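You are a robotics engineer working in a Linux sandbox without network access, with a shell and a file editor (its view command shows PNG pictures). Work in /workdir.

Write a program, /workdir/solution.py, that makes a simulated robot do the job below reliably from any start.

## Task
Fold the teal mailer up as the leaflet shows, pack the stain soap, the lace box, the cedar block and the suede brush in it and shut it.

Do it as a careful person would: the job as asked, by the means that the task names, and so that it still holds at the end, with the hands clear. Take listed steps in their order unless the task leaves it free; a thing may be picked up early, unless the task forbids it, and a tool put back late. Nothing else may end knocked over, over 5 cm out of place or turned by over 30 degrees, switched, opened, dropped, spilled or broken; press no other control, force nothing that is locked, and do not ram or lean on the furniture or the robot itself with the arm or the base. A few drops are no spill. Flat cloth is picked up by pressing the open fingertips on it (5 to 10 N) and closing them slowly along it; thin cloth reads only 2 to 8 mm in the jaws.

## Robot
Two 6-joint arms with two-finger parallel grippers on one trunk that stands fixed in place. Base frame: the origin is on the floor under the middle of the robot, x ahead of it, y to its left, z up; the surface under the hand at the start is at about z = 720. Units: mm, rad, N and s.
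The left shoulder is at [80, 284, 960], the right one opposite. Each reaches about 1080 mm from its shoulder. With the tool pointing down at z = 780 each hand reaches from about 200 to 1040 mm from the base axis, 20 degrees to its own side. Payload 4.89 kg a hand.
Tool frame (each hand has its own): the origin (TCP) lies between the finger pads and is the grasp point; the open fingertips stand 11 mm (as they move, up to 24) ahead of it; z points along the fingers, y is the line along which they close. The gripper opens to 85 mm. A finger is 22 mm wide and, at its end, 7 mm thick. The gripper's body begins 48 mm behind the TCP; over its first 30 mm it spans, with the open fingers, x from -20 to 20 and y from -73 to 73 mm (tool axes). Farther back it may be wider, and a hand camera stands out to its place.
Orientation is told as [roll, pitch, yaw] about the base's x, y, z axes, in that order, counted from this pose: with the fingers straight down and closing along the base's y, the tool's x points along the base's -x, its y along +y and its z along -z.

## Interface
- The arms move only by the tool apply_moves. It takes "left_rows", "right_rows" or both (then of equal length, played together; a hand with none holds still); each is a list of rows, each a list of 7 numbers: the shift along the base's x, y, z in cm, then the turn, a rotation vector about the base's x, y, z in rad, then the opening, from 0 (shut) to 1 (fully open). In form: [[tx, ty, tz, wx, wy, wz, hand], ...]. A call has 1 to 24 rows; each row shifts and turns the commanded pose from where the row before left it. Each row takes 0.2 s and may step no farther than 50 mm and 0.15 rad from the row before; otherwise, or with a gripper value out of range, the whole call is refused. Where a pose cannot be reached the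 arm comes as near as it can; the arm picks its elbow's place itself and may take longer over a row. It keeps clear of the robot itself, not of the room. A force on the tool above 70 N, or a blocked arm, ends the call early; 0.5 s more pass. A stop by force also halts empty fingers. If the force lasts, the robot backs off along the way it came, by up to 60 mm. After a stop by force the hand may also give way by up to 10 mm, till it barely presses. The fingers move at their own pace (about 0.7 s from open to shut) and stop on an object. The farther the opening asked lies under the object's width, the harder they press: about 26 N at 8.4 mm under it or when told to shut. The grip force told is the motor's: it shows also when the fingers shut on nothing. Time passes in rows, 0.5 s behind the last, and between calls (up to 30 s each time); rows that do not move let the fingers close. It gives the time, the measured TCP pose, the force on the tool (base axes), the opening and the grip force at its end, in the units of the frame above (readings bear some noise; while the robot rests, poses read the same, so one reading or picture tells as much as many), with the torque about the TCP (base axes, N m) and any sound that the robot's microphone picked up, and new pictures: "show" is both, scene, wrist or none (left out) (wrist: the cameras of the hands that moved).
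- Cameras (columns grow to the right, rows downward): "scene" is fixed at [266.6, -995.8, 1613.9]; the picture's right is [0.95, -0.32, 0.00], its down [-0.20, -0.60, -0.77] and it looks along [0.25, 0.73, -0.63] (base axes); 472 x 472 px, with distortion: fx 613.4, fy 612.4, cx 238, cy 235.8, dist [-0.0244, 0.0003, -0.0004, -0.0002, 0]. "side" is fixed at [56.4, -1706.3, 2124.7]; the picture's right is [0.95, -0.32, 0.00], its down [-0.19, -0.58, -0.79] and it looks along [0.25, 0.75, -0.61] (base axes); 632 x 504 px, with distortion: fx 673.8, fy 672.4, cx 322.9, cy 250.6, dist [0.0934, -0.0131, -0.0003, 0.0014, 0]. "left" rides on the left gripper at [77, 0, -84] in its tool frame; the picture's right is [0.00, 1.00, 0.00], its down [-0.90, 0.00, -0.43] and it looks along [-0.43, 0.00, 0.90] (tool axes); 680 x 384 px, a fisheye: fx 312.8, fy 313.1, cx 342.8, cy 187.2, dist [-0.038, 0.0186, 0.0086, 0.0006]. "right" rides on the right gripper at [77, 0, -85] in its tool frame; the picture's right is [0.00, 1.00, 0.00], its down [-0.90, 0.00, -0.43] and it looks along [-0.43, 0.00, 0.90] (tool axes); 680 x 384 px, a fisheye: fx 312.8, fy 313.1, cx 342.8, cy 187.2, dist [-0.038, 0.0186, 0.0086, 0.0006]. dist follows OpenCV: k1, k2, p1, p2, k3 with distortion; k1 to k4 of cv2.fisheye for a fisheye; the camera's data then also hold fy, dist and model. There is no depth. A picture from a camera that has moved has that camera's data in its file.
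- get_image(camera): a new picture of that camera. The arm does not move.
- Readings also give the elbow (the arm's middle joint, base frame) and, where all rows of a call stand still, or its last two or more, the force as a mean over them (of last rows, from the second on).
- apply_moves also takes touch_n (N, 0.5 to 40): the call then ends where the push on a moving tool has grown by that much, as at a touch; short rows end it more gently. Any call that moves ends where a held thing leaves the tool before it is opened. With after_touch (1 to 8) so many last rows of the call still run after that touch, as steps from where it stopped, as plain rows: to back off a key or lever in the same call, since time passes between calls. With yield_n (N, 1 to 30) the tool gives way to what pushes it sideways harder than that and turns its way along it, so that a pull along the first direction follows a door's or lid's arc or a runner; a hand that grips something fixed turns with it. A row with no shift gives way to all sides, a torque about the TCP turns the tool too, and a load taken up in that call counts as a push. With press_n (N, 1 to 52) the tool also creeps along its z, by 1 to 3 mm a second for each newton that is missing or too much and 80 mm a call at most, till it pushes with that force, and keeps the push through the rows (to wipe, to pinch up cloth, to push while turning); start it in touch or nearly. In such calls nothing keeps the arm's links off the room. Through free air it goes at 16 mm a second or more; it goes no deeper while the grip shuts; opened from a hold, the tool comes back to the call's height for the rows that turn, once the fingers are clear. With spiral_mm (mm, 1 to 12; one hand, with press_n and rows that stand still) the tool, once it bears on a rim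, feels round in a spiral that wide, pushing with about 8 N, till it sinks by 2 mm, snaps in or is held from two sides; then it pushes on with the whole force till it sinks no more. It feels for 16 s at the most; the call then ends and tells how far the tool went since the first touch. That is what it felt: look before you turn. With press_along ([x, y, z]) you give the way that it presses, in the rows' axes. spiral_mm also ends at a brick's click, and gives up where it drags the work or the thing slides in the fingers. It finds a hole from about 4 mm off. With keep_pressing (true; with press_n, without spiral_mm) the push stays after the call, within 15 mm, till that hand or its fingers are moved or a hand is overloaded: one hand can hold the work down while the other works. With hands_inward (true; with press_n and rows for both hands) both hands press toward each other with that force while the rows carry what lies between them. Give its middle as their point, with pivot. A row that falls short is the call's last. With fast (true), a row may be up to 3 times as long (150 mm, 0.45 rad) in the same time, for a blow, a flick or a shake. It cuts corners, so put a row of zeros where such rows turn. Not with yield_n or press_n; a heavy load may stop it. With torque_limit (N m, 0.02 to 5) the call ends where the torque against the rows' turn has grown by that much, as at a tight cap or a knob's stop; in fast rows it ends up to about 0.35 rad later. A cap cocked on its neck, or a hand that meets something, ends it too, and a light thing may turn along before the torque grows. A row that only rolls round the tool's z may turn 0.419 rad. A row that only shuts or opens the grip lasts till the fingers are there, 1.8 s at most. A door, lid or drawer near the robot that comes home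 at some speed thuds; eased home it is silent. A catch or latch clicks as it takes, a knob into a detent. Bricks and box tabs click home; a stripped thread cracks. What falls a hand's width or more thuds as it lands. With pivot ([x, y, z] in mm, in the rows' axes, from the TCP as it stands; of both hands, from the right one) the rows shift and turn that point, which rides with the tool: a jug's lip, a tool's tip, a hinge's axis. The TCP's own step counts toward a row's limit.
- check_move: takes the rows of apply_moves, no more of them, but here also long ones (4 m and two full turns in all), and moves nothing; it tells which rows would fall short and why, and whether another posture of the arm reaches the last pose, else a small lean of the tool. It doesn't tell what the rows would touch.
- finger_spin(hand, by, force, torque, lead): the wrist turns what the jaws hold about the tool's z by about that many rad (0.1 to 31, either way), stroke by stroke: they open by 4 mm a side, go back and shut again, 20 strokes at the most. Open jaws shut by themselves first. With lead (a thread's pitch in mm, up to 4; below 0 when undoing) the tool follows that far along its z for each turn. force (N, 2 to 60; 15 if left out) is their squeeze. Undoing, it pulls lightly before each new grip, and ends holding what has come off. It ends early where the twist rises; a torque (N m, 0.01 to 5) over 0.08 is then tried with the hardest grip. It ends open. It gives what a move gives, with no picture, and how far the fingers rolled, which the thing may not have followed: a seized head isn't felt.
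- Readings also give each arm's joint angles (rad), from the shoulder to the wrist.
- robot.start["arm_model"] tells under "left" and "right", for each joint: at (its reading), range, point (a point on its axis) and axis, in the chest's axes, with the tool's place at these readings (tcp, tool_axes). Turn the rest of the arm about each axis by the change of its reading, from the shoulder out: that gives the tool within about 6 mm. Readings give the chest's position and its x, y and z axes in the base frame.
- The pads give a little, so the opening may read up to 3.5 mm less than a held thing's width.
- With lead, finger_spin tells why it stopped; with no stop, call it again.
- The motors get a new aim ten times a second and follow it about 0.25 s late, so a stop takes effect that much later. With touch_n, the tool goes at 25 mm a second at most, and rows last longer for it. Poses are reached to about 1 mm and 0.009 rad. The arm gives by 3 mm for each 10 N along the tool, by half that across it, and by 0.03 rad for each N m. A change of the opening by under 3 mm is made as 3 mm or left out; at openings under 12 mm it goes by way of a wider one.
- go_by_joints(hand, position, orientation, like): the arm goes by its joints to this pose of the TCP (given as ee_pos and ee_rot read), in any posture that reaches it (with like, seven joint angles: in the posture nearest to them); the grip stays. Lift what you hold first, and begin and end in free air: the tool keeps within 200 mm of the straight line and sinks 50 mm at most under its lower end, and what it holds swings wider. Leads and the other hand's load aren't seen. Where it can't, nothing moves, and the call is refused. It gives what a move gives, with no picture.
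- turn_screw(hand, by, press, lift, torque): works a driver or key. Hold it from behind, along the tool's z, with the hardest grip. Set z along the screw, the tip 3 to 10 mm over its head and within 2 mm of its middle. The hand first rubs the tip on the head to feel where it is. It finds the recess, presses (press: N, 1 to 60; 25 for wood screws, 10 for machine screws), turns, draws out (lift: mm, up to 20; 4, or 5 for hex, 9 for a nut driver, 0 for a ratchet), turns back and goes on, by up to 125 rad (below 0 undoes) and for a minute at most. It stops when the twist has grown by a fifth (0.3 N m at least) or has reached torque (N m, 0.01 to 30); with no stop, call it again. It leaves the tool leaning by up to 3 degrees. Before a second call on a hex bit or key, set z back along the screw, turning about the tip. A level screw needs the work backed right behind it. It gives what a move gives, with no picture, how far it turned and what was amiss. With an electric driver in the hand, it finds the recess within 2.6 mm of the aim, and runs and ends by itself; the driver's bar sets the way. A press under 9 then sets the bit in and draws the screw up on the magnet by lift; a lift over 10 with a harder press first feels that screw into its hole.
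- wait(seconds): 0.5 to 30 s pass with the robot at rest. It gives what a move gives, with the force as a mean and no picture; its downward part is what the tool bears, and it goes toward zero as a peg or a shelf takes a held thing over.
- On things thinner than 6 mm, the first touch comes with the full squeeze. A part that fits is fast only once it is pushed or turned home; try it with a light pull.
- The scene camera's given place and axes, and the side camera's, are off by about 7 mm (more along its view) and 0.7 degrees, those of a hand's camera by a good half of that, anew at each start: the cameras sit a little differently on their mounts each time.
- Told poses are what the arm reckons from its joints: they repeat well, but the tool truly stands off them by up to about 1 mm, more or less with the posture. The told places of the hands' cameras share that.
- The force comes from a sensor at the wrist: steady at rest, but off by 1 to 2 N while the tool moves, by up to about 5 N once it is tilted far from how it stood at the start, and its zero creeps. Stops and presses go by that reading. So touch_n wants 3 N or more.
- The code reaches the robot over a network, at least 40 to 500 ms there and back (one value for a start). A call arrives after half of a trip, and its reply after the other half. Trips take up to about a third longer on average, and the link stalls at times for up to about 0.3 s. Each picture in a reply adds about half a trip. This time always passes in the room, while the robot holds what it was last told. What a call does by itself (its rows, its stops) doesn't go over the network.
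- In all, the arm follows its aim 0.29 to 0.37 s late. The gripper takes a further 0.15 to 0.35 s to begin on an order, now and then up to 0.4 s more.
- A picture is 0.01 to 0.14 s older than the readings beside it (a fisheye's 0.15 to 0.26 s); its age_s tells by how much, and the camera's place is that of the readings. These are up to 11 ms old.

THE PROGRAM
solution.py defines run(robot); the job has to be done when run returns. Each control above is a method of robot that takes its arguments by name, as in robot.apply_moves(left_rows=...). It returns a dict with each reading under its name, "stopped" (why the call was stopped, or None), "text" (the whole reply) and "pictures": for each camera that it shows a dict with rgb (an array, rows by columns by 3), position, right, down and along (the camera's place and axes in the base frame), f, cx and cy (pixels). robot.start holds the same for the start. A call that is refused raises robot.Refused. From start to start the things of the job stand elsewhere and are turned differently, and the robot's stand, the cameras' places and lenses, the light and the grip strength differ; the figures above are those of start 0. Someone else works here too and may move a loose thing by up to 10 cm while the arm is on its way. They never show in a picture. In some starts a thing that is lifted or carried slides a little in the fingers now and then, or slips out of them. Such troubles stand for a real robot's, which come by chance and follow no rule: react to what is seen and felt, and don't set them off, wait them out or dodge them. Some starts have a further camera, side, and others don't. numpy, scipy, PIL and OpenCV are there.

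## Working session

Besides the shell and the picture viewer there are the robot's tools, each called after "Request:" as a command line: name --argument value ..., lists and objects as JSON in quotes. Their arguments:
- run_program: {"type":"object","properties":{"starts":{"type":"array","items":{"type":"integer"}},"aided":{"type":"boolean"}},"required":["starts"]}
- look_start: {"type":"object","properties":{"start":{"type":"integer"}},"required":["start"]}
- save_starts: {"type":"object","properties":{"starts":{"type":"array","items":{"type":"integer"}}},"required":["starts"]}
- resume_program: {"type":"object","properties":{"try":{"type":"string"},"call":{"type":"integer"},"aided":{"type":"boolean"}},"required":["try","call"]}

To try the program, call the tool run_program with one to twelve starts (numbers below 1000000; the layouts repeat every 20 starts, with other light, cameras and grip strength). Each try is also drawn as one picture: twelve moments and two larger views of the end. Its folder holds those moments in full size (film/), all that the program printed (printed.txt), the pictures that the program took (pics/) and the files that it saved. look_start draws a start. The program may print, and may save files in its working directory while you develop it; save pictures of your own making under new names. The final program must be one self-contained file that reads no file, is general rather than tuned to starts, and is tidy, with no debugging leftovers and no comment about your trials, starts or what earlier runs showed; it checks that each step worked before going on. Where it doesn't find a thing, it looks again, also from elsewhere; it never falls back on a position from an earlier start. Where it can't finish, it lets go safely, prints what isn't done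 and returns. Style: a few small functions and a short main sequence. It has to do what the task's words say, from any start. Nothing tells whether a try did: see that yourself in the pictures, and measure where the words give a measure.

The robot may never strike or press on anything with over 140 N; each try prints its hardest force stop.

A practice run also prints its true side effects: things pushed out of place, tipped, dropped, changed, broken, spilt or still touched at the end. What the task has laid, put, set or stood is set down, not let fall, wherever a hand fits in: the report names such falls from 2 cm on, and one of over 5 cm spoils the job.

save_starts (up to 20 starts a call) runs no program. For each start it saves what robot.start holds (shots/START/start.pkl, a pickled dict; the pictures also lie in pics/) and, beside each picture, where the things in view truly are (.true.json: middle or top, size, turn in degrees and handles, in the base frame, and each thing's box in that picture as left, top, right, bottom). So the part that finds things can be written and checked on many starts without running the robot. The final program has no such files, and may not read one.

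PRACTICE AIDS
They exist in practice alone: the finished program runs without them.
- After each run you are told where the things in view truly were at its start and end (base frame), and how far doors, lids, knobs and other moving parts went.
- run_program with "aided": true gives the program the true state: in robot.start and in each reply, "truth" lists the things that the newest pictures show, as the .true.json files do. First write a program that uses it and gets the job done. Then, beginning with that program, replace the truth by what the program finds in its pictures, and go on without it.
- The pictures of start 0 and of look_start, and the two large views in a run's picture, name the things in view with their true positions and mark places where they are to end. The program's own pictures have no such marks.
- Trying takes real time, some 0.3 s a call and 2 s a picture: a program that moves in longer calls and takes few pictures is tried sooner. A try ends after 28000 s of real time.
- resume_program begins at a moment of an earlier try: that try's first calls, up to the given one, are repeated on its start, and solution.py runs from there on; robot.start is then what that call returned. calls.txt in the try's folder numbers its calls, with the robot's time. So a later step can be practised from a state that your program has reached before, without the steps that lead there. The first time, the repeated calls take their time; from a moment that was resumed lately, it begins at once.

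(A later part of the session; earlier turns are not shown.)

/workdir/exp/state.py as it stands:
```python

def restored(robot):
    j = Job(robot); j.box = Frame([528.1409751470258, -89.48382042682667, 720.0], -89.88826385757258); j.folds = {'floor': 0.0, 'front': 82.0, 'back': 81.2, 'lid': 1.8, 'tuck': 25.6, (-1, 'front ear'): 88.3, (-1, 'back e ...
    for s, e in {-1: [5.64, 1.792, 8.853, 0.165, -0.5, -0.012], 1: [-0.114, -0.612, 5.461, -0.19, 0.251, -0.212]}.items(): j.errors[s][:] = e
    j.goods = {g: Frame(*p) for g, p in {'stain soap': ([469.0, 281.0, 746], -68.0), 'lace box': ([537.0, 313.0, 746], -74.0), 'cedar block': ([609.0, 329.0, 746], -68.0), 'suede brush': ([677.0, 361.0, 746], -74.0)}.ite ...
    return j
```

```bash
cd /workdir && cat src/job.py
```

```text
def above(pose, height):
    return pose[0] + height * Z, pose[1], pose[2]


def chain(start, out, *links):
    """The end of a row of panels, each given as (length, fold angle), that lay flat along `out`."""
    angles = np.cumsum([angle for _, angle in links])
    return start + sum(length * polar(out, Z, angle) for (length, _), angle in zip(links, angles))


def between(*keys, count=6):
    """Evenly spread steps from each key to the next."""
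    return np.vstack([keys[0]] + [np.linspace(a, b, count + 1)[1:] for a, b in zip(keys, keys[1:])])


class Bench:
    """The hands, their cameras, and what is known of the mailer and the goods."""

    def __init__(self, robot):
        self.hands, self.attempt = Hands(robot), 0
        self.errors = {side: np.zeros(6) for side in NAME}
        self.box, self.folds, self.goods = None, dict.fromkeys(PANELS, 0), {}

    def view(self, side):
        return View(self.hands.robot.get_image(camera=NAME[side])["pictures"][NAME[side]], self.errors[side])

    def withdraw(self):
        """Lets go and draws each hand that is low back along its fingers."""
        ways = {}
        for side in NAME:
            (position, axes, asked), gap = self.hands.aim[side], self.hands.pose(side)[2]
            if position[2] < TABLE + 130:
                gap = min(OPEN, gap + 12) if gap > asked + 2.5 else asked
                ways[side] = [(position, axes, gap)] * 2 + [(position - 70 * axes[:, 2] + 15 * Z, axes, gap)]
        if ways:
            self.hands.move(ways)

    def lookouts(self, shift=0 * U):
        """Pictures of the mailer from both sides."""
        x, y, _ = self.box.world(85 * V) - 85 * U
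        stand = Frame([max(x, 400), y, TABLE], -90)
        self.withdraw()
        self.hands.move({side: [stand.pose(side * 170 * U - 70 * V + 260 * Z + shift, OPEN, side * 65, side * 10 * U)]
                         for side in NAME})
        views = [self.view(side) for side in NAME]
        self.hands.settle(*[side for side in NAME if np.abs(self.hands.pose(side)[1] - self.hands.aim[side][1]).max() > 0.025])
        return views

    def stand_aside(self, side, *ys):
        """Takes an idle hand out of the way of work at these places."""
        y = -side * (max(-side * y for y in ys) + 330)
        self.hands.go(side, Frame([380, y, TABLE], -90).pose(260 * Z, OPEN, side * 65, side * 10 * U))

    def overlook(self, x, y, height):
        """Pictures of the table from high above."""
        self.hands.move({side: [Frame([x, 0, TABLE], -90).pose([side * y, 0, height], OPEN)] for side in NAME})
        return [self.view(side) for side in NAME]

    def survey(self):
        """Finds the flat mailer, the goods and the leaflet, and gauges the cameras on the mailer."""
        views = []
        for place in (430, 230, 420), (540, 260, 380), (380, 170, 480):
            views += self.overlook(*place)
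            box = search(views, Frame([500, -70, TABLE], -90), self.folds, 280, 180)
            self.box, _, fit = refine(views, box, self.folds, [])
            self.goods = {good: find_good(views, good, np.array([560, 300, BOARD + 17]), 400) for good in GOODS}
            told(self, 'survey', views, fit)
            if fit > 80 and all(self.goods.values()):
                break
        else:
            raise Failed("the mailer and the goods are not all to be seen")
        near = self.lookouts() + self.lookouts(70 * V - 40 * Z)
        box, _, fit = refine(near, search(near, self.box, self.folds, 120, 30), self.folds, [])
        unmoved = np.linalg.norm(box.origin - self.box.origin) < 12
        self.box, _, fit = refine(near + views * int(unmoved), box, self.folds, [], list(self.errors.values()))
        told(self, 'gauged', near, fit)
        return leaflet_foot(views + near, self.box), min(good.origin[1] for good in self.goods.values())

    def look(self, *unsure):
        """Finds the mailer anew, and the angles of the creases that are in doubt."""
        views = []
        for shift in 0 * U, 60 * V + 50 * Z, -40 * V + 90 * Z:
            views += self.lookouts(shift)
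            box, folds, fit = locate(views, self.box, self.folds, unsure)
            if fit > 50:
                self.box, self.folds = box, folds
                told(self, 'look', views, fit)
                return
        raise Failed("the mailer is not to be seen")

    def fold(self, action, expected, *arguments):
        """Does a step until the creases are seen to stand at about the expected angles."""
        for self.attempt in range(5):
            before, worked = self.box.origin, False
            try:
                action(*arguments)
                self.folds.update(expected)
                worked = True
            except Failed as trouble:
                print(f"{action.__name__}: {trouble}")
                dbg(self, 'FAILED ' + str(trouble)[:70])
            self.look(*expected)
            if worked and all(self.folds[crease] > angle - 12 for crease, angle in expected.items()):
                return
        raise Failed(f"the step '{action.__name__.replace('_', ' ')}' does not work")


class Tray(Bench):
    """The steps that fold the flat mailer into an open tray."""

    def floor_grip(self, side, u=30, v=-3):
        """A hold on the floor that leaves the other side free."""
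        return Frame(self.box.world(side * u * U + v * V), -90).pose(8 * Z, 20, side * 90, side * 27 * U)

    def pin(self, side, pose, newtons):
        """Presses the mailer on the table with the fingertips."""
        hands = self.hands
        hands.go(side, above(pose, 5))
        zero = hands.force(side)
        hands.go(side, above(pose, -0.27 * newtons), step=2.5)
        if not hands.push(side, zero, (-Z, newtons)):
            raise Failed("no hold on the mailer")

    def peel(self, side, grip, hinge, out, length, start, newtons=16, end=55):
        """Butts the shut fingers against the edge of a panel, `start` degrees off the table, and lifts it by friction."""
        hands, box = self.hands, self.box
        outward, start = box.axes @ out, start * (start > 6)

        def finger(reach, height, angle=0):
            tip = hinge * [1, 1, 0] + height * Z + (12 if out[1] else 8) * out + reach * polar(out, Z, angle)
            return box.pose(tip, 0, 0, -2 * out)

        def place(pose):
            return (pose[0] - finger(0, 0)[0]) @ np.c_[outward, Z]

        hands.move({side: [finger(length + 8, 90), finger(length + 8, 4)], -side: [above(grip, 90), above(grip, 6)]})
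        zero, edge = hands.force(side), length * np.cos(np.radians(start))
        on_table = hands.go(side, finger(length + 8, -4), step=1, touch_n=3)
        low = place(hands.aim[side])[1] - 0.7 if on_table else (-3, 0.8)[self.attempt % 2]
        self.pin(-side, grip, 45)
        hands.go(side, finger(length + 8, low), finger(edge - 2, low), step=2.5)
        hands.push(side, zero, (-outward, newtons), *[(-Z, 2.5)] * on_table)
        dbg(self, 'pushed low %.1f' % low)
        if (hands.force(side) - zero) @ outward < newtons / 2:
            raise Failed("the fingers missed the panel's edge")
        if out[1]:
            self.box = Frame(box.origin + (place(hands.pose(side))[0] - edge) * outward, box.yaw)
        reach, low = place(hands.aim[side])
        radius, low = reach / np.cos(np.radians(start)), low - reach * np.tan(np.radians(start))
        feed = 1.0
        for angles in start + np.array([1, 2.5, 5, 8, 12, 16, 20, 24]), np.linspace(start + 28, end, 8):
            radii = radius - feed * np.linspace(0.4, 1, len(angles))
            hands.go(side, *[finger(r, low, angle) for r, angle in zip(radii, angles)])
            thrust = (hands.force(side) - zero) @ polar(outward, Z, angles[-1])
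            ARC.append('%d:%.0f' % (angles[-1], thrust))
            if thrust < 2:
                raise Failed("the panel slipped off the fingers")
            radius, feed = radii[-1], np.clip(0.2 * (newtons - thrust) + 0.3, -1, 2)
        hands.go(side, finger(length + 3, 0, end - 7), finger(length + 16 + 8 * abs(out[0]), 0, 32), step=15)
        dbg(self, 'peeled')

    def crease(self, side, way, inward):
        """Pushes a wall over as far as it goes and lets the crease set."""
        hands, zero = self.hands, self.hands.force(side)
        hands.go(side, *way)
        over = self.box.axes @ polar(inward, -Z, 47)
        for _ in range(3):
            if (zero - hands.force(side)) @ over < 6.5:
                hands.go(side, hands.shifted(side, 2 * over))
        dbg(self, 'over')
        hands.wait(10)

    def free_hand(self):
        """The hand on whose side the front wall lies, else the left."""
        return RIGHT if np.cos(np.radians(self.box.yaw)) > 0.57 else LEFT

    def front_wall(self):
        hands, side = self.hands, self.free_hand()
        hinge, grip = np.array([side * 21, -61.5, 1.5]), self.floor_grip(-side, -10, 38)

        def finger(point, angle):
            return self.box.pose(point - 11 * V, 0, 0, -min(15, angle / 6) * V)

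        if self.folds["front"] < 22:
            self.peel(side, grip, hinge, -V, 57.5, self.folds["front"])
        else:
            hands.move({side: [finger(hinge - 65 * V + 90 * Z, 0)], -side: [above(grip, 90), above(grip, 6)]})
            self.pin(-side, grip, 45)
        hands.go(side, finger(hinge - 65 * V + 4 * Z, 0))
        self.crease(side, [finger(chain(hinge, -V, (54, a)) - 18 * Z, a) for a in range(25, 86, 10)]
                    + [finger(chain(hinge, -V, (44, a), (3, -90)), a) for a in range(95, 136, 10)], V)
        hands.go(side, *[finger(chain(hinge, -V, (47, a), (3, -90)), a) for a in (120, 100, 80, 60)],
                 finger(hinge - 30 * V + 90 * Z, 0))

    def slide_to(self, x, y):
        """Takes the mailer by its front wall and slides it to a place, with its lid pointing ahead."""
        for _ in range(4):
            shift, swing = [x, y, TABLE] - self.box.origin, (90 - self.box.yaw) % 360 - 180
            if np.linalg.norm(shift) < 15 and abs(swing) < 5:
                return
            side, yaw = self.free_hand(), 90 if swing > 20 else -90
            frames = [Frame(self.box.origin + part * shift, self.box.yaw + turned * swing)
                      for part, turned in between((0, 0), (0.6, 0.15), (1, 1), count=3)]

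            def pinch(frame, gap):
                return frame.pose(-62 * V + 28 * Z, gap, yaw)

            self.stand_aside(-side, self.box.origin[1], y)
            self.hands.go(side, above(pinch(self.box, 50), 90), pinch(self.box, 50), *[pinch(self.box, 0)] * 2)
            self.hands.go(side, *[pinch(frame, 0) for frame in frames], step=20)
            self.box = frames[-1]
            self.hands.go(side, *[pinch(self.box, 40)] * 2, above(pinch(self.box, 40), 70))
            self.look()
        raise Failed("the mailer cannot be slid into place")

    def lift_lid(self):
        """Peels the tuck flap off the table and lifts lid and back wall by it."""
        hands, hinge = self.hands, np.array([0, 61.5, 1.5])

        def finger(point, lean=10):
            return self.box.pose(point + 11 * V, 0, 0, lean * V + 10 * U)

        if self.folds["tuck"] < 20:
            self.peel(RIGHT, self.floor_grip(LEFT, 40, 165), hinge + 177.8 * V, V, 50.7, self.folds["tuck"])
            hands.go(LEFT, hands.shifted(LEFT, 90 * Z))
        else:
            hands.go(RIGHT, finger(hinge + 231 * V + 150 * Z))
        grip = self.flap_grip()
        hands.move({LEFT: [above(grip, 80), above(grip, 6)], RIGHT: [finger(hinge + 231 * V + 4 * Z)]})
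        self.pin(LEFT, grip, 35)
        way = []
        for wall, lid, tuck in between((0, 0, 28), (4, 4, 36), (30, 8, 32), (70, 10, 30), (112, 10, 30), count=4):
            edge = chain(hinge, V, (58.2, wall), (119.6, lid), (50.7, tuck))
            way.append(finger(edge - 20 * polar(V, Z, max(90, wall + lid + tuck)), min(25, 10 + wall / 4)))
        hands.go(RIGHT, *way, step=20)
        hands.wait(2)
        dbg(self, 'raised')
        hands.go(RIGHT, finger(hinge - 90 * V + 265 * Z, 20))

    def flap_grip(self):
        """A hold on the flat left side wall, out of the lid's way."""
        return self.box.pose(-178 * U + 7 * Z, OPEN, -90, -22 * U)

    def back_wall(self):
        hands, box, hinge = self.hands, self.box, np.array([20, 61.5, 1.5])

        def finger(point, lean):
            return box.pose(point + 7 * V, 0, 90, lean * V + 10 * U)

        grip = self.flap_grip()
        hands.move({LEFT: [above(grip, 80), above(grip, 6)], RIGHT: [finger(hinge + 215 * V - 20 * U + 255 * Z, 8)]})
        self.pin(LEFT, grip, 35)
        hands.go(RIGHT, finger(hinge + 215 * V - 20 * U + 100 * Z, 8), finger(hinge + 100 * V + 45 * Z, 50))
        way = [finger(chain(hinge, V, (46, a), (4, -90)) - 5 * V + 3 * Z, 50) for a in range(34, 139, 8)]
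        self.crease(RIGHT, way, -V)
        hands.go(RIGHT, *way[:2:-2], finger(hinge + 80 * V + 40 * U + 70 * Z, 45),
                 box.pose(200 * U + 100 * V + 120 * Z, 0, 90, 20 * U))

    def ears(self, side):
        """Turns both ears of a side inwards, then sets the walls that they pressed back upright."""
        hands, box = self.hands, self.box
        out, grip = side * U, self.floor_grip(-side)
        hands.move({side: [box.pose(190 * out - 40 * V + 90 * Z, 0, side * 90, 40 * out)],
                    -side: [above(grip, 90), above(grip, 6)]})
        self.pin(-side, grip, 20)
        for inward in V, -V:
            def finger(angle, radius=40):
                face = polar(out, inward, angle - 90)
                clear = 8 * abs(face @ U) + 7 * abs(face @ V) + 1
                tip = 95 * out - 65 * inward + radius * polar(out, inward, angle) + clear * face
                return box.pose(tip + (11 + 9 * np.sin(np.radians(angle))) * Z, 0, side * 90,
                                40 * out + 28 * max(0, face @ inward) * inward)

            way = [finger(a) for a in range(-15, 166, 15)]
            hands.go(side, finger(20, 85), finger(-10, 85), *way)
            hands.wait(2)
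            hands.go(side, *way[-2:5:-2], finger(55, 60))
        back = (165, 40, 60), (165, 130, 125), (118, 130, 125), *[(118, 66, 130)] * 2, (118, 100, 130), (165, 100, 125)
        front = (165, -105, 60), (80, -100, 42), *[(80, -70, 42)] * 2, (80, -95, 42), (150, -95, 70)
        hands.go(side, *[box.pose([side * u, v, z], 0, side * 90, 55 * out) for u, v, z in back + front])

    def side_wall(self, side):
        """Raises a side wall and rolls its inner half over the ears with one finger of the open hand."""
        hands, box = self.hands, self.box
        out, grip = side * U, self.floor_grip(-side)
        base = 98.3 * out + 1.5 * Z

        def finger(point, gap, outward, risen=1):
            return box.pose(point + risen * (25 * V + Z), gap, 0, outward * out - 24 * risen * V, -out)

        lifted = sum(self.folds[side, part] for part in ("outer", "top", "inner"))
        if lifted < 25:
            self.peel(side, grip, base + 61.7 * out, out, 58, lifted, 12, 62)
        else:
            hands.move({side: [finger(base + 145 * out + 90 * Z, 0, 10, 0)], -side: [above(grip, 90), above(grip, 6)]})
            self.pin(-side, grip, 45)
        way = [finger(base + 142 * out + 3 * Z, 0, 22, 0)]
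        keys = (0, 26, 0, 22, 14), (3, 44, 0, 22, 14), (40, 52, 15, 15, 18), (90, 55, 55, 8, 26)
        for wall, top, gap, outward, depth in between(*keys, count=5):
            # The flap's edge has to stay above the shoulder on the finger's back.
            edge = chain(base, out, (58.4, wall), (6.7, top / 5), (54.6, top * 4 / 5))
            shoulder = edge - depth * polar(out, Z, max(90 - outward, wall + top))
            tip = shoulder - 7 * polar(Z, out, outward) + 16 * polar(out, -Z, outward)
            way.append(finger(tip + max(0, 4.5 - tip[2]) * Z, gap, outward, (wall / 90) ** 2))
        hands.go(side, *way)
        dbg(self, 'raised')
        way = [finger(64 * out + 99 * Z, 58, 8), finger(54 * out + 82 * Z, 62, 5)]
        for angle, outer in zip(range(0, 76, 15), (114, 110, 104, 103, 103, 103)):
            point = 93 * out + 66 * Z + (42 - angle / 12) * polar(-out, -Z, angle)
            way.append(finger(point, outer - point @ out, 0))
        hands.go(side, *way, step=4)
        dbg(self, 'roll')
        self.latch(side)
        self.folds.update({(side, "outer"): 90, (side, "top"): 85, (side, "inner"): 95})

    def latch(self, side):
        """Bears on the rolled wall with the palm and squeezes it till both tabs click into the floor."""
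        hands, clicks = self.hands, self.hands.clicks

        def straddle(z, gap=14, v=33, lean=45):
            return self.box.pose([side * 94.5, v, z], gap, 0, -lean * V)

        hands.go(side, *[straddle(31, 14, 25, 24)] * 2, straddle(33, 14, 29, 35), straddle(34), step=8)
        zero = hands.force(side)
        for newtons in 24, 34, 44:
            hands.go(side, straddle(26), straddle(20 - newtons / 3), step=3)
            hands.push(side, zero, (-Z, newtons))
            dbg(self, 'palm')
            hands.go(side, *[hands.shifted(side, 0, 0)] * 2)
            for _ in range(12):
                if hands.clicks < clicks + 2 and (hands.force(side) - zero)[2] < 56:
                    hands.go(side, hands.shifted(side, -2 * Z))
            dbg(self, 'seat')
            hands.go(side, *[hands.shifted(side, 0, 14)] * 2, straddle(30))
            if hands.clicks >= clicks + 2:
                hands.go(side, straddle(30, 26), straddle(80, 26, 0))
                return
        raise Failed("the tabs did not click in")
```

```bash
cd /workdir && cat src/lid.py && cat src/dev.py && cat tools/vis.py tools/state.py exp/h1.py
```

```text
LID_HINGE = np.array([0, 62.5, 59.7])


def lid_axes(angle):
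    """Along the lid and towards its inside, with the lid tipped so far forward from upright."""
    return polar(Z, -V, angle), polar(Z, -V, angle + 90)


class Job(Tray):
    """The steps that ready the lid, fill the tray and shut it."""

    def lid_angle(self):
        return self.folds["back"] + self.folds["lid"] - 90

    def hold_wall(self, side, *other_way):
        """Presses on a side wall's top, outside the lid's path, while the other hand gets ready."""
        grip = self.box.pose([side * 103, -28, 60], 36, side * 90, side * 20 * U)
        self.hands.move({side: [above(grip, 60), above(grip, 6)], -side: other_way})
        self.pin(side, grip, 35)

    def wing(self, side):
        hands, box, out = self.hands, self.box, side * U
        along, inside = lid_axes(self.lid_angle())
        hinge = LID_HINGE + 87 * out + 30 * along

        def finger(angle, radius=31):
            face = polar(out, inside, angle - 90)
            clear = 7 * abs(face @ U) + 7 * abs(face @ V) + 1
            return box.pose(hinge + radius * polar(out, inside, angle) + clear * face, 0, side * 90,
                            55 * out + 12 * max(0, face @ inside) * inside)

        self.hold_wall(-side, above(finger(40, 100), 40))
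        way = [finger(a) for a in np.linspace(-30, 174, 15)]
        hands.go(side, finger(-20, 80), *way)
        dbg(self, 'wing')
        hands.wait(3)
        hands.go(side, *way[-2:6:-2], finger(60, 60), finger(50, 100))

    def tuck_flap(self):
        """Pinches the tuck flap and turns it over while leaning the lid back."""
        hands, box, lid, tuck = self.hands, self.box, self.lid_angle(), self.folds["tuck"]

        def pinch(lid, tuck, gap=0, radius=16):
            along = lid_axes(lid + tuck)[0]
            tip = LID_HINGE + 119.6 * lid_axes(lid)[0] + radius * along
            position, axes, _ = box.pose(tip, gap, -90, -(lid + tuck) * V)
            swing = turn(box.axes @ np.cross(U, along), 25)
            return box.world(tip) + swing @ (position - box.world(tip)), swing @ axes, gap

        self.hold_wall(RIGHT, above(hands.aim[LEFT], 50), pinch(lid - 3, tuck, OPEN, 90))
        hands.go(LEFT, pinch(lid - 3, tuck, OPEN), pinch(lid - 3, tuck), *[pinch(lid, tuck)] * 2)
        dbg(self, 'tuck pinched')
        hands.go(LEFT, *[pinch(*key) for key in between((lid, tuck), (-20, 75), (-42, 115))], step=15)
        hands.wait(5)
        hands.go(LEFT, *[pinch(*key) for key in between((-42, 115), (-22, 68))], *[pinch(-22, 68, 30)] * 2,
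                 pinch(-22, 68, 30, 80), step=15)
        self.folds["lid"] = -18

    def hover(self, good):
        """Brings the open left hand over a good, following it if it has moved."""
        hands, place = self.hands, self.goods[good]
        for height in 150, 70, 45, 45, 45:
            hands.go(LEFT, place.pose((height - 17) * Z, GOODS[good][1] + 22, -90))
            seen = find_good([self.view(LEFT)], good, place.origin, 140)
            told_good(self, good, seen, height)
            if not seen:
                raise Failed(f"the {good} is not where it was")
            moved, place = np.linalg.norm(seen.origin - place.origin), seen
            self.goods[good] = place
            if height < 50 and moved < 5:
                return place
        raise Failed(f"the {good} does not lie still")

    def pick(self, good):
        """Grips a good by its long sides. Gives the height of the surface that it lay on."""
        hands, (_, width, clearance, _) = self.hands, GOODS[good]
        place = self.hover(good)
        hands.go(LEFT, place.pose(8 * Z, width + 22, -90))
        hands.go(LEFT, place.pose(-30 * Z, width + 22, -90), step=2, touch_n=4)
        position, axes, gap = hands.aim[LEFT]
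        surface = position[2] - finger_reach(gap)
        dbg(self, 'surface %.1f' % surface)
        if surface > BOARD + 6:
            raise Failed(f"there is no room for the fingers beside the {good}")
        position = np.array([*position[:2], surface + clearance + finger_reach(width)])
        hands.go(LEFT, (position, axes, gap), *[(position, axes, width - 7)] * 4)
        hands.go(LEFT, hands.shifted(LEFT, 25 * Z))
        dbg(self, 'lifted')

    def holds(self, good):
        return self.hands.pose(LEFT)[2] > GOODS[good][1] - 5

    def set_down(self, good, pose, depth):
        """Lowers the held good from a pose until it bears, and opens."""
        hands = self.hands
        hands.go(LEFT, pose)
        touched = hands.go(LEFT, above(pose, -depth), step=1, touch_n=3)
        dbg(self, 'down %d' % touched)
        hands.go(LEFT, *[hands.shifted(LEFT, Z, GOODS[good][1] + 6)] * 4)

    def deliver(self, good):
        """Carries the held good over the left wall and sets it down in its place."""
        hands, box, (_, width, clearance, (u, v)) = self.hands, self.box, GOODS[good]
        lean = -20 if v > 0 else 12

        def place(z, gap, slid=0):
            up = polar(Z, V, lean)
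            base = np.array([u - slid, v - z * (v > 0) / 4, 3 + z + width / 2 * abs(up[1])])
            return *box.pose(base + clearance * up, width, -90, lean * V)[:2], gap

        def way(gap):
            return [box.pose(tip, gap, -90) for tip in ([-175, -40, 45], [-150, -40, 85], [u, -30, 85])]

        hands.go(LEFT, way(width - 7)[0], step=30)
        if not self.holds(good):
            raise Failed(f"the {good} slipped out of the fingers")
        held = find_good([self.view(LEFT)], good, box.world([-175, -40, 62 - clearance]), 70)
        slid = np.clip(box.local(held.origin)[0] + 175, -12, 12) if held else 0
        dbg(self, 'slid %s' % (held and (box.local(held.origin) + [175, 40, 0]).round(1)))
        hands.go(LEFT, *way(width - 7)[1:], place(45, width - 7, slid), step=30)
        self.set_down(good, place(14, width - 7, slid), 17)
        hands.go(LEFT, place(45, width + 6, slid), way(width + 6)[2])

    def packed(self, good):
        """Looks into the mailer for a good."""
        for shift in 0, 50, -50:
            self.hands.go(LEFT, self.box.pose([shift + 30, -40, 140], OPEN, -90, -10 * V))
            seen = find_good([self.view(LEFT)], good, self.box.world(20 * Z), 110)
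            told_good(self, good, seen, 0)
            if seen:
                return all(abs(self.box.local(seen.origin)[:2]) < [62, 48])
        return False

    def seek(self, good):
        """Searches the table for a good that has gone astray."""
        for x, y in (430, 230), (540, 330), (380, 120):
            seen = find_good(self.overlook(x, max(y, 170), 380), good, np.array([560, 200, BOARD + 13]), 400)
            if seen:
                self.goods[good] = seen
                return
        raise Failed(f"the {good} is not to be seen")

    def pack(self, good):
        for _ in range(5):
            try:
                self.stand_aside(RIGHT, self.box.origin[1])
                self.hands.go(LEFT, self.box.pose([-200, -60, 170], OPEN, -90))
                self.pick(good)
                self.deliver(good)
            except Failed as trouble:
                print(f"pack: {trouble}")
                dbg(self, 'FAILED ' + str(trouble)[:70])
                self.withdraw()
                self.hands.go(LEFT, self.box.pose([-200, -60, 170], OPEN, -90))
            if self.packed(good):
                return
            self.look()
            self.seek(good)
            self.look()
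        raise Failed(f"the {good} cannot be packed")

    def shut_lid(self):
        """Guides the lid down with one finger on its top and one on the tuck flap, then presses it home."""
        hands, box, start = self.hands, self.box, self.lid_angle()

        def behind(lid, lean):
            edge = LID_HINGE + 119.6 * lid_axes(lid)[0] - 15 * U
            return box.pose(edge + 2 * V - 24 * lid_axes(max(lid, -lean))[0], OPEN, -90, lean * V, V)

        def corner(lid, tuck, front):
            along, inside = lid_axes(lid)
            down, within = lid_axes(lid + tuck)
            edge = LID_HINGE + 119.6 * along - 15 * U
            rear, fore = edge - 35 * along - 1.5 * inside, edge + front * down - 1.5 * within
            across = rear - fore
            return box.pose((rear + fore) / 2, np.linalg.norm(across), -90, -np.degrees(np.arctan2(across[2], across[1])) * V)

        def top(z):
            return box.pose([-15, -35, z], 50, -90, pad=V)

        self.hold_wall(RIGHT, above(hands.aim[LEFT], 50), above(behind(start, 5), 130))
        hands.go(LEFT, above(behind(start - 10, 5), 70), behind(start - 10, 5),
                 *[behind(a, np.interp(a, (-20, 10, 38), (5, 12, 22))) for a in np.linspace(start, 38, 9)],
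                 corner(48, 40, 40), step=20)
        dbg(self, 'lid 48')
        keys = (49, 60, 39), (50, 80, 38), (52, 100, 34), *[(a, 118, 28) for a in (55, 60, 65, 70)], (75, 110, 22)
        hands.go(LEFT, *[corner(*key) for key in keys], top(88), top(88), top(66), step=5)
        hands.push(LEFT, hands.force(LEFT), (-Z, 15))
        dbg(self, 'home')
        hands.go(LEFT, top(160))
        self.folds["tuck"] = 90


def run(robot):
    job = Job(robot)
    try:
        leaflet, goods = job.survey()
        y = min(goods - 370, -80)
        job.fold(job.front_wall, {"front": 80})
        job.slide_to(min(leaflet - 345, 540), y)
        job.fold(job.lift_lid, {"back": 50, "tuck": 23})
        job.fold(job.back_wall, {"back": 80})
        job.slide_to(np.clip(leaflet - 230, 470, 540), y)
        for side in RIGHT, LEFT:
            job.fold(job.ears, {(side, "front ear"): 89, (side, "back ear"): 89}, side)
        for side in LEFT, RIGHT:
            job.fold(job.side_wall, {(side, "outer"): 90, (side, "inner"): 95}, side)
        for side in RIGHT, LEFT:
            job.fold(job.wing, {(side, "wing"): 94}, side)
        job.fold(job.tuck_flap, {"tuck": 66})
        for good in GOODS:
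            job.pack(good)
        job.look()
        job.fold(job.shut_lid, {"lid": 92})
        print("The mailer is folded, packed and shut.")
    except (Failed, robot.Refused) as trouble:
        print(f"Not finished: {trouble}.")
        with suppress(Failed, robot.Refused):
            job.withdraw()


import builtins, json as _json
np.set_printoptions(precision=1, suppress=True, linewidth=200)
TRUTH = {}; ARC = []; LOCAL = False; VIEWS = {}; DBG = {}; ONLY = (); LOOKS = []; PICS = []
def log(*a):
    if LOCAL: builtins.print(*a)
    else:
        with open('log.txt', 'a') as f: builtins.print(*a, file=f)
def short(k):
    k = k.replace('teal mailer ', '')
    return ''.join(w[0] for w in k.split()).upper() if k != 'lid' else 'LID'
KEYS = {'FW': 'front', 'BW': 'back', 'LID': 'lid', 'TF': 'tuck'}
for _s, _c in ((-1, 'L'), (1, 'R')):
    KEYS.update({_c + a: (_s, b) for a, b in (('FE', 'front ear'), ('BE', 'back ear'), ('LW', 'wing'), ('OW', 'outer'), ('WT', 'top'), ('IW', 'inner'))})
FRESH = {}
def _view(self, side):
    r = self.hands.robot.get_image(camera=NAME[side]); T = {t['name']: t for t in r.get('truth') or []}
    FRESH.update(T); TRUTH.update(T); v = View(r['pictures'][NAME[side]], self.errors[side]); v.side = side
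    return v
Bench.view = _view
def dbg(job, tag, cams=()):
    h = job.hands; T = {t['name']: t for t in h.reply.get('truth') or []} if LOCAL else {}
    if not LOCAL:
        for c in cams or DBG.get(tag.split()[0], ()):
            T.update({t['name']: t for t in h.robot.get_image(camera=c).get('truth') or []})
    TRUTH.update(T); b = job.box; s = '  %-10s t=%.0f' % (tag, h.reply['time'])
    for side in NAME:
        p, R, g = h.pose(side); s += ' |%s %s F%s g%.0f' % (NAME[side][0], b.local(p + R[:, 2] * finger_reach(g)).round().astype(int), (h.force(side) @ b.axes).round().astype(int), g)
    if 'teal mailer' in T:
        m = T['teal mailer']; s += ' |box %s %.1f' % (b.local(m['centre'])[:2], (m['yaw'] - b.yaw + 180) % 360 - 180)
    s += ' ' + ' '.join('%s=%.0f' % (short(k), t['now']) for k, t in sorted(T.items()) if 'now' in t and abs(t['now']) > 1 and short(k) in ONLY)
    if 'click' in h.reply['text']: s += ' CLICK'
    log(s, *ARC); ARC.clear()
    if LOCAL:
        h.robot.tag = tag
        for v in VIEWS.get(tag, ()): h.robot.snap(tag, *v)
def keep(job, tag, views, **more):
    if LOCAL: return
    import pickle
    pics = [dict(v.camera, rgb=cv2.imencode('.png', v.camera['rgb'])[1], side=v.side) for v in views]
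    n = len(LOOKS); LOOKS.append(tag)
    pickle.dump(dict(tag=tag, pics=pics, errors=job.errors, truth=dict(FRESH), box=(job.box.origin, job.box.yaw), folds=job.folds, t=job.hands.reply['time'], **more), open('look%03d.pkl' % n, 'wb'))
PRIOR = {}
_locate = locate
def locate(views, box, folds, unsure):
    PRIOR.update(prior=(box.origin, box.yaw, dict(folds), unsure)); return _locate(views, box, folds, unsure)
def told(job, tag, views, fit):
    b = job.box; h = job.hands; s = '%s#%d t=%.0f n=%d at %s %.0f' % (tag, len(LOOKS), h.reply['time'], fit, b.origin[:2].round().astype(int), b.yaw)
    if 'teal mailer' in FRESH:
        m = FRESH['teal mailer']; s += ' err %s %.1f' % (b.local(m['centre'])[:2], (m['yaw'] - b.yaw + 180) % 360 - 180)
    if tag == 'look':
        s += ' moved %s' % (b.local(PRIOR['prior'][0])[:2] * -1).round().astype(int)
        true = {KEYS[short(k)]: t['now'] for k, t in FRESH.items() if 'now' in t and short(k) in KEYS}
        for c, k in KEYS.items():
            if k in PRIOR['prior'][3] or k in true and abs(true[k] - job.folds[k]) > 5: s += ' %s=%.0f/%s' % (c, job.folds[k], '%.0f' % true[k] if k in true else '?')
    if tag == 'survey': s += ' ' + ' '.join('%s%s' % (g[:2], f and g in FRESH and (f.origin - FRESH[g]['centre'])[:2].round().astype(int)) for g, f in job.goods.items())
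    if tag == 'gauged': s += ' cams %s %s foot %.0f/%s' % (job.errors[-1], job.errors[1], leaflet_foot(views, b), TRUTH['leaflet']['centre'][0] - 96 if 'leaflet' in TRUTH else '?')
    drift = max(np.linalg.norm(h.pose(k)[0] - h.aim[k][0]) for k in NAME)
    if drift > 2: s += ' DRIFT %.1f' % drift
    log(s); keep(job, tag, views, **PRIOR); FRESH.clear()
LAST = []
_find = find_good
def find_good(views, good, centre, half):
    LAST[:] = views, centre, half; return _find(views, good, centre, half)
def told_good(job, good, seen, height):
    s = '  %s#%d h=%d ' % (good[:5], len(LOOKS), height)
    if seen:
        s += 'mis %.0f at %s %.0f' % (SEEN[good], job.box.local(seen.origin)[:2].round().astype(int), (seen.yaw - job.box.yaw + 90) % 180 - 90)
        if good in FRESH: s += ' err %s %.0f z%.0f' % ((seen.origin - FRESH[good]['centre'])[:2], (seen.yaw - FRESH[good]['yaw'] + 90) % 180 - 90, FRESH[good]['centre'][2])
    else: s += 'NOT SEEN %s' % FRESH.get(good, {}).get('centre')
    log(s); keep(job, 'good', LAST[0], good=good, centre=LAST[1], half=LAST[2]); FRESH.clear()
def note(r):
    if r['stopped'] and 'as was asked' not in r['stopped']: log('   STOP t=%.0f' % r['time'], r['stopped'][:90])
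    for l in r['text'].split('\n'):
        if l and 'joints allow' not in l and 'stops so far' not in l and not re.match(r'(time|left_|right_|chest|stopped|truth|pictures?)', l): log('   NOTE t=%.0f' % r['time'], l[:200])
import sys,pickle,glob,time
exec(open('/workdir/src/motion.py').read()+open('/workdir/src/vision.py').read())
np.set_printoptions(precision=1,suppress=True,linewidth=200)
def short(k):
    k=k.replace('teal mailer ',''); return ''.join(w[0] for w in k.split()).upper() if k!='lid' else 'LID'
KEYS={'FW':'front','BW':'back','LID':'lid','TF':'tuck'}
for _s,_c in((-1,'L'),(1,'R')): KEYS.update({_c+a:(_s,b) for a,b in(('FE','front ear'),('BE','back ear'),('LW','wing'),('OW','outer'),('WT','top'),('IW','inner'))})
def load(f,errors=None):
    if isinstance(f,tuple): f=glob.glob('/workdir/runs/%s/look%03d.pkl'%f)[0]
    L=pickle.load(open(f,'rb')); E=errors or L['errors']
    L['views']=[View(dict(p,rgb=cv2.imdecode(p['rgb'],1)),E[p['side']]) for p in L['pics']]
    T=L['truth']; m=T.get('teal mailer')
    L['tbox']=m and Frame([*m['centre'][:2],720],m['yaw']); L['tf']={KEYS[short(k)]:t['now'] for k,t in T.items() if 'now' in t and short(k) in KEYS}
    return L
def err(b,t): return np.r_[b.local(t.origin)[:2],(t.yaw-b.yaw+180)%360-180]
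def draw(v,box=None,folds=None,k=2,crop=None,col=(0,0,255)):
    im=cv2.resize(v.camera['rgb'][...,::-1],None,fx=k,fy=k,interpolation=cv2.INTER_CUBIC)
    if box:
        P=outlines(box,folds); F=v.faces(P)
        for f in F:
            for p in f: cv2.circle(im,tuple(np.round((p+.5)*k-.5).astype(int)),0,col,-1)
        _,S,_=v.edges(P,3)
        for p in S: cv2.circle(im,tuple(np.round((p+.5)*k-.5).astype(int)),1,(0,255,255),-1)
    return im if crop is None else im[crop[1]*k:crop[3]*k,crop[0]*k:crop[2]*k]
"""state.py RUNDIR LOOKNO -> writes exp/state.py, prints the call to resume at"""
import sys,pickle,glob,numpy as np
D=glob.glob('/workdir/runs/'+sys.argv[1])[0]; L=pickle.load(open(f'{D}/look{int(sys.argv[2]):03d}.pkl','rb'))
G={}
for f in sorted(glob.glob(D+'/look*.pkl')):
    X=pickle.load(open(f,'rb'))
    if X['t']<=L['t']: G.update({k:(t['centre'][:2]+[746],t['yaw']%180-180) for k,t in X['truth'].items() if k in('stain soap','lace box','cedar block','suede brush')})
open('/workdir/exp/state.py','w').write(f'''
def restored(robot):
    j = Job(robot); j.box = Frame({L['box'][0].tolist()}, {float(L['box'][1])}); j.folds = { {k:round(float(v),1) for k,v in L['folds'].items()} }
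    for s, e in { {k:v.round(3).tolist() for k,v in L['errors'].items()} }.items(): j.errors[s][:] = e
    j.goods = {{g: Frame(*p) for g, p in {G}.items()}}
    return j
''')
C=[l.split() for l in open(D+'/calls.txt') if l[0].isdigit()]
k=max(i for i,c in enumerate(C) if float(c[1])<=L['t']+.06); print(C[k-1:k+4], len(G),'goods')
ONLY=('LIW','LOW','LWT','RIW','ROW','RWT','LID','TF','LLW','RLW')
DBG={'raised':('right','left'),'roll':('right','left'),'palm':('right','left')}
def run(robot):
    job=restored(robot)
    try:
        for side in LEFT, RIGHT:
            job.side_wall(side); job.look((side,'outer'))
        for side in RIGHT, LEFT:
            job.fold(job.wing, {(side, "wing"): 94}, side)
        job.fold(job.tuck_flap, {"tuck": 66})
        for good in GOODS:
            job.pack(good)
        job.look()
        job.fold(job.shut_lid, {"lid": 92})
    except Failed as e:
        dbg(job,'END %s'%e,('left','right','scene'))
```

```bash
cd /workdir && ./lg 038 && ls runs | tail -12 && nproc && free -g && ls runs/038_start14 runs/038_start14/film | head -80
```

```text
== 038_start14
 pushed low -1.0 t=338 |l [-224 -1 0] F[-11 1 3] g0 |r [30 -2 7] F[1 -7 43] g22 
 peeled t=344 |l [-238 -1 43] F[0 0 0] g0 |r [30 -2 7] F[2 -7 44] g22 24:13 62:13
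 raised t=349 |l [-116 25 73] F[-1 -1 3] g56 |r [30 -2 7] F[1 -6 43] g22 |box [0.5 0.9] -0.1 LIW=79 LOW=74 LWT=13
 roll t=359 |l [-90 24 34] F[8 2 3] g20 |r [30 -2 7] F[1 -6 43] g22 |box [0.5 0.9] -0.1 LIW=126 LOW=90 LWT=33
 palm t=373 |l [-93 32 18] F[1 1 22] g14 |r [31 0 7] F[3 -3 48] g22 |box [-0.5 1.9] -0.1 LIW=108 LOW=90 LWT=67
 NOTE t=385 heard: click, click
 seat t=385 |l [-96 31 16] F[-9 1 58] g10 |r [30 -1 7] F[3 -3 46] g22 CLICK
look#0 t=396 n=397 at [539 -92] -90 err [-0.2 -9.6] 0.1 moved [3 10] LID=-6/2 LOW=90/90 LWT=85/93 LIW=95/87
 pushed low -1.0 t=423 |l [-30 -2 7] F[-5 -6 46] g22 |r [230 -1 0] F[11 -2 4] g0 
 peeled t=430 |l [-30 -2 7] F[-6 -6 47] g22 |r [237 -1 44] F[0 0 0] g0 24:13 62:11
 raised t=435 |l [-30 -2 7] F[-4 -6 46] g22 |r [114 24 73] F[0 -1 4] g56 |box [1.8 -3.6] -2.9 LIW=87 LOW=90 LWT=93 RIW=70 ROW=83 RWT=13
 roll t=444 |l [-30 -2 7] F[-5 -6 46] g22 |r [93 24 37] F[0 0 11] g21 |box [1.8 -3.6] -2.9 LIW=87 LOW=90 LWT=93 RIW=138 ROW=90 RWT=17
 palm t=451 |l [-30 -1 7] F[-4 -4 45] g22 |r [96 31 20] F[5 1 27] g15 |box [1.8 -1.6] -1.9 LIW=87 LOW=90 LWT=93 RIW=124 ROW=90 RWT=49
 NOTE t=461 heard: click, click
 seat t=461 |l [-30 -1 7] F[-4 -5 46] g22 |r [98 30 17] F[10 1 45] g10 CLICK
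look#1 t=473 n=332 at [548 -92] -92 err [-0.4 -10.7] 0.2 moved [-1 9] LWT=85/93 ROW=89/90
 wing t=491 |l [-103 -27 58] F[-3 -4 33] g38 |r [58 48 91] F[3 -5 0] g0 
look#2 t=502 n=392 at [549 -90] -91 err [-0.1 -10.5] 0.2 moved [-2 2] LID=-10/-1 LWT=85/93 RLW=95/100
 wing t=518 |l [-58 50 89] F[-4 -4 0] g0 |r [105 -26 58] F[5 -3 33] g38 
look#3 t=530 n=303 at [546 -93] -94 err [-0.5 0.1] -0.0 moved [2 -3] LLW=91/93 LWT=85/92
 tuck pinched t=543 |l [-1 61 194] F[2 -1 2] g3 |r [102 -27 58] F[0 -4 33] g38 
look#4 t=563 n=294 at [547 -94] -95 err [0.2 -1.2] 0.5 moved [1 1] TF=62/66 LWT=85/92
 stain#5 h=150 mis 4 at [-367 -107] 26 err [0.6 -0.3] -0 z738
 stain#6 h=70 mis 4 at [-367 -107] 26 err [0.8 -0.3] -0 z738
 stain#7 h=45 mis 7 at [-369 -107] 26 err [0.3 1.2] -1 z738
 surface 728.6 t=580 |l [-368 -109 9] F[0 0 1] g65 |r [342 -140 260] F[0 0 0] g85 
 lifted t=584 |l [-368 -109 39] F[0 0 0] g42 |r [342 -140 260] F[0 0 1] g85 
 slid [3.9 1.8 56 ] t=586 |l [-175 -40 45] F[0 0 -1] g42 |r [342 -140 260] F[0 0 0] g85 
 down 1 t=596 |l [37 26 16] F[0 0 1] g42 |r [342 -140 260] F[0 0 0] g85 
 stain#8 h=0 mis 6 at [39 27] -1 err [-1.2 -1.2] -1 z732
 lace #9 h=150 mis 6 at [-404 -42] 20 err [-0 -0.6] -0 z737
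 lace #10 h=70 mis 5 at [-405 -42] 20 err [0.1 0.1] -0 z737
 lace #11 h=45 mis 5 at [-405 -42] 20 err [0.1 0.3] -0 z737
 surface 728.5 t=618 |l [-406 -43 9] F[0 0 1] g63 |r [342 -140 260] F[0 0 0] g85 
 lifted t=622 |l [-406 -44 39] F[0 0 0] g39 |r [342 -140 260] F[0 0 0] g85 
 slid None t=624 |l [-175 -40 46] F[0 0 0] g39 |r [343 -140 260] F[1 0 0] g85 
 down 1 t=634 |l [-41 26 15] F[0 0 1] g39 |r [342 -140 260] F[0 0 0] g85 
 lace #12 h=0 mis 7 at [-38 28] 1 err [-0.6 -1.7] 1 z731
 cedar#13 h=150 mis 5 at [-427 28] 26 err [0.1 0.9] -0 z737
 cedar#14 h=70 mis 4 at [-428 28] 26 err [0.4 1.2] -0 z737
 cedar#15 h=45 mis 5 at [-429 28] 26 err [0.5 2 ] -0 z737
 surface 728.7 t=654 |l [-429 28 9] F[0 0 1] g62 |r [342 -140 260] F[0 0 0] g85 
 lifted t=659 |l [-429 28 40] F[0 0 -1] g40 |r [342 -140 260] F[0 0 0] g85 
 slid None t=662 |l [-175 -41 46] F[0 1 0] g40 |r [342 -140 260] F[0 0 0] g85 
 down 1 t=670 |l [-41 -25 17] F[0 0 0] g40 |r [342 -140 260] F[0 0 0] g85 
 cedar#16 h=0 mis 7 at [-38 -26] -0 err [-0.5 -1.1] 0 z731
 suede#17 h=150 mis 14 at [-464 93] 19 err [-0.2 -0.2] -1 z737
 suede#18 h=70 mis 11 at [-464 93] 19 err [0.1 0.3] -1 z737
 suede#19 h=45 mis 8 at [-465 93] 20 err [-0.4 1.5] -1 z737
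 surface 728.6 t=691 |l [-466 93 9] F[0 0 2] g53 |r [342 -140 260] F[0 0 0] g85 
 lifted t=695 |l [-466 93 36] F[0 0 0] g30 |r [342 -140 260] F[0 0 0] g85 
 slid None t=698 |l [-174 -41 46] F[0 0 0] g30 |r [342 -140 260] F[1 0 0] g85 
 down 1 t=706 |l [41 -23 16] F[0 -1 1] g30 |r [342 -140 260] F[0 0 0] g85 
 suede#20 h=0 mis 23 at [-37 -25] 0 err [4.8 81.4] 1 z731
look#21 t=715 n=295 at [548 -94] -94 err [0.2 -1.1] 0.5 moved [0 1] LWT=85/92 LIW=95/87
 lid 48 t=732 |l [-15 -34 132] F[0 1 2] g72 |r [103 -27 58] F[0 -6 33] g38 
 home t=751 |l [-15 -57 58] F[-1 5 16] g52 |r [103 -26 58] F[0 -3 34] g38 
look#22 t=757 n=267 at [554 -95] -94 err [-0.4 -5.6] -0.2 moved [0 5] LID=121/? LBE=96/90 LWT=85/92 LIW=95/87 RLW=95/104
032_start13
033_start0
034_start0
035_start1
035_start14
035_start15
035_start2
035_start4
035_start6
036_start14
037_start14
038_start14
2
               total        used        free      shared  buff/cache   available
Mem:               3           0           3           0           0           3
Swap:              0           0           0
runs/038_start14:
calls.txt
film
film.png
log.txt
look000.pkl
look001.pkl
look002.pkl
look003.pkl
look004.pkl
look005.pkl
look006.pkl
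look007.pkl
look008.pkl
look009.pkl
look010.pkl
look011.pkl
look012.pkl
look013.pkl
look014.pkl
look015.pkl
look016.pkl
look017.pkl
look018.pkl
look019.pkl
look020.pkl
look021.pkl
look022.pkl
pics
printed.txt
solution.py

runs/038_start14/film:
00_321s.png
01_338s.png
02_377s.png
03_397s.png
04_442s.png
05_467s.png
06_522s.png
07_553s.png
08_617s.png
09_650s.png
10_722s.png
11_759s.png
```

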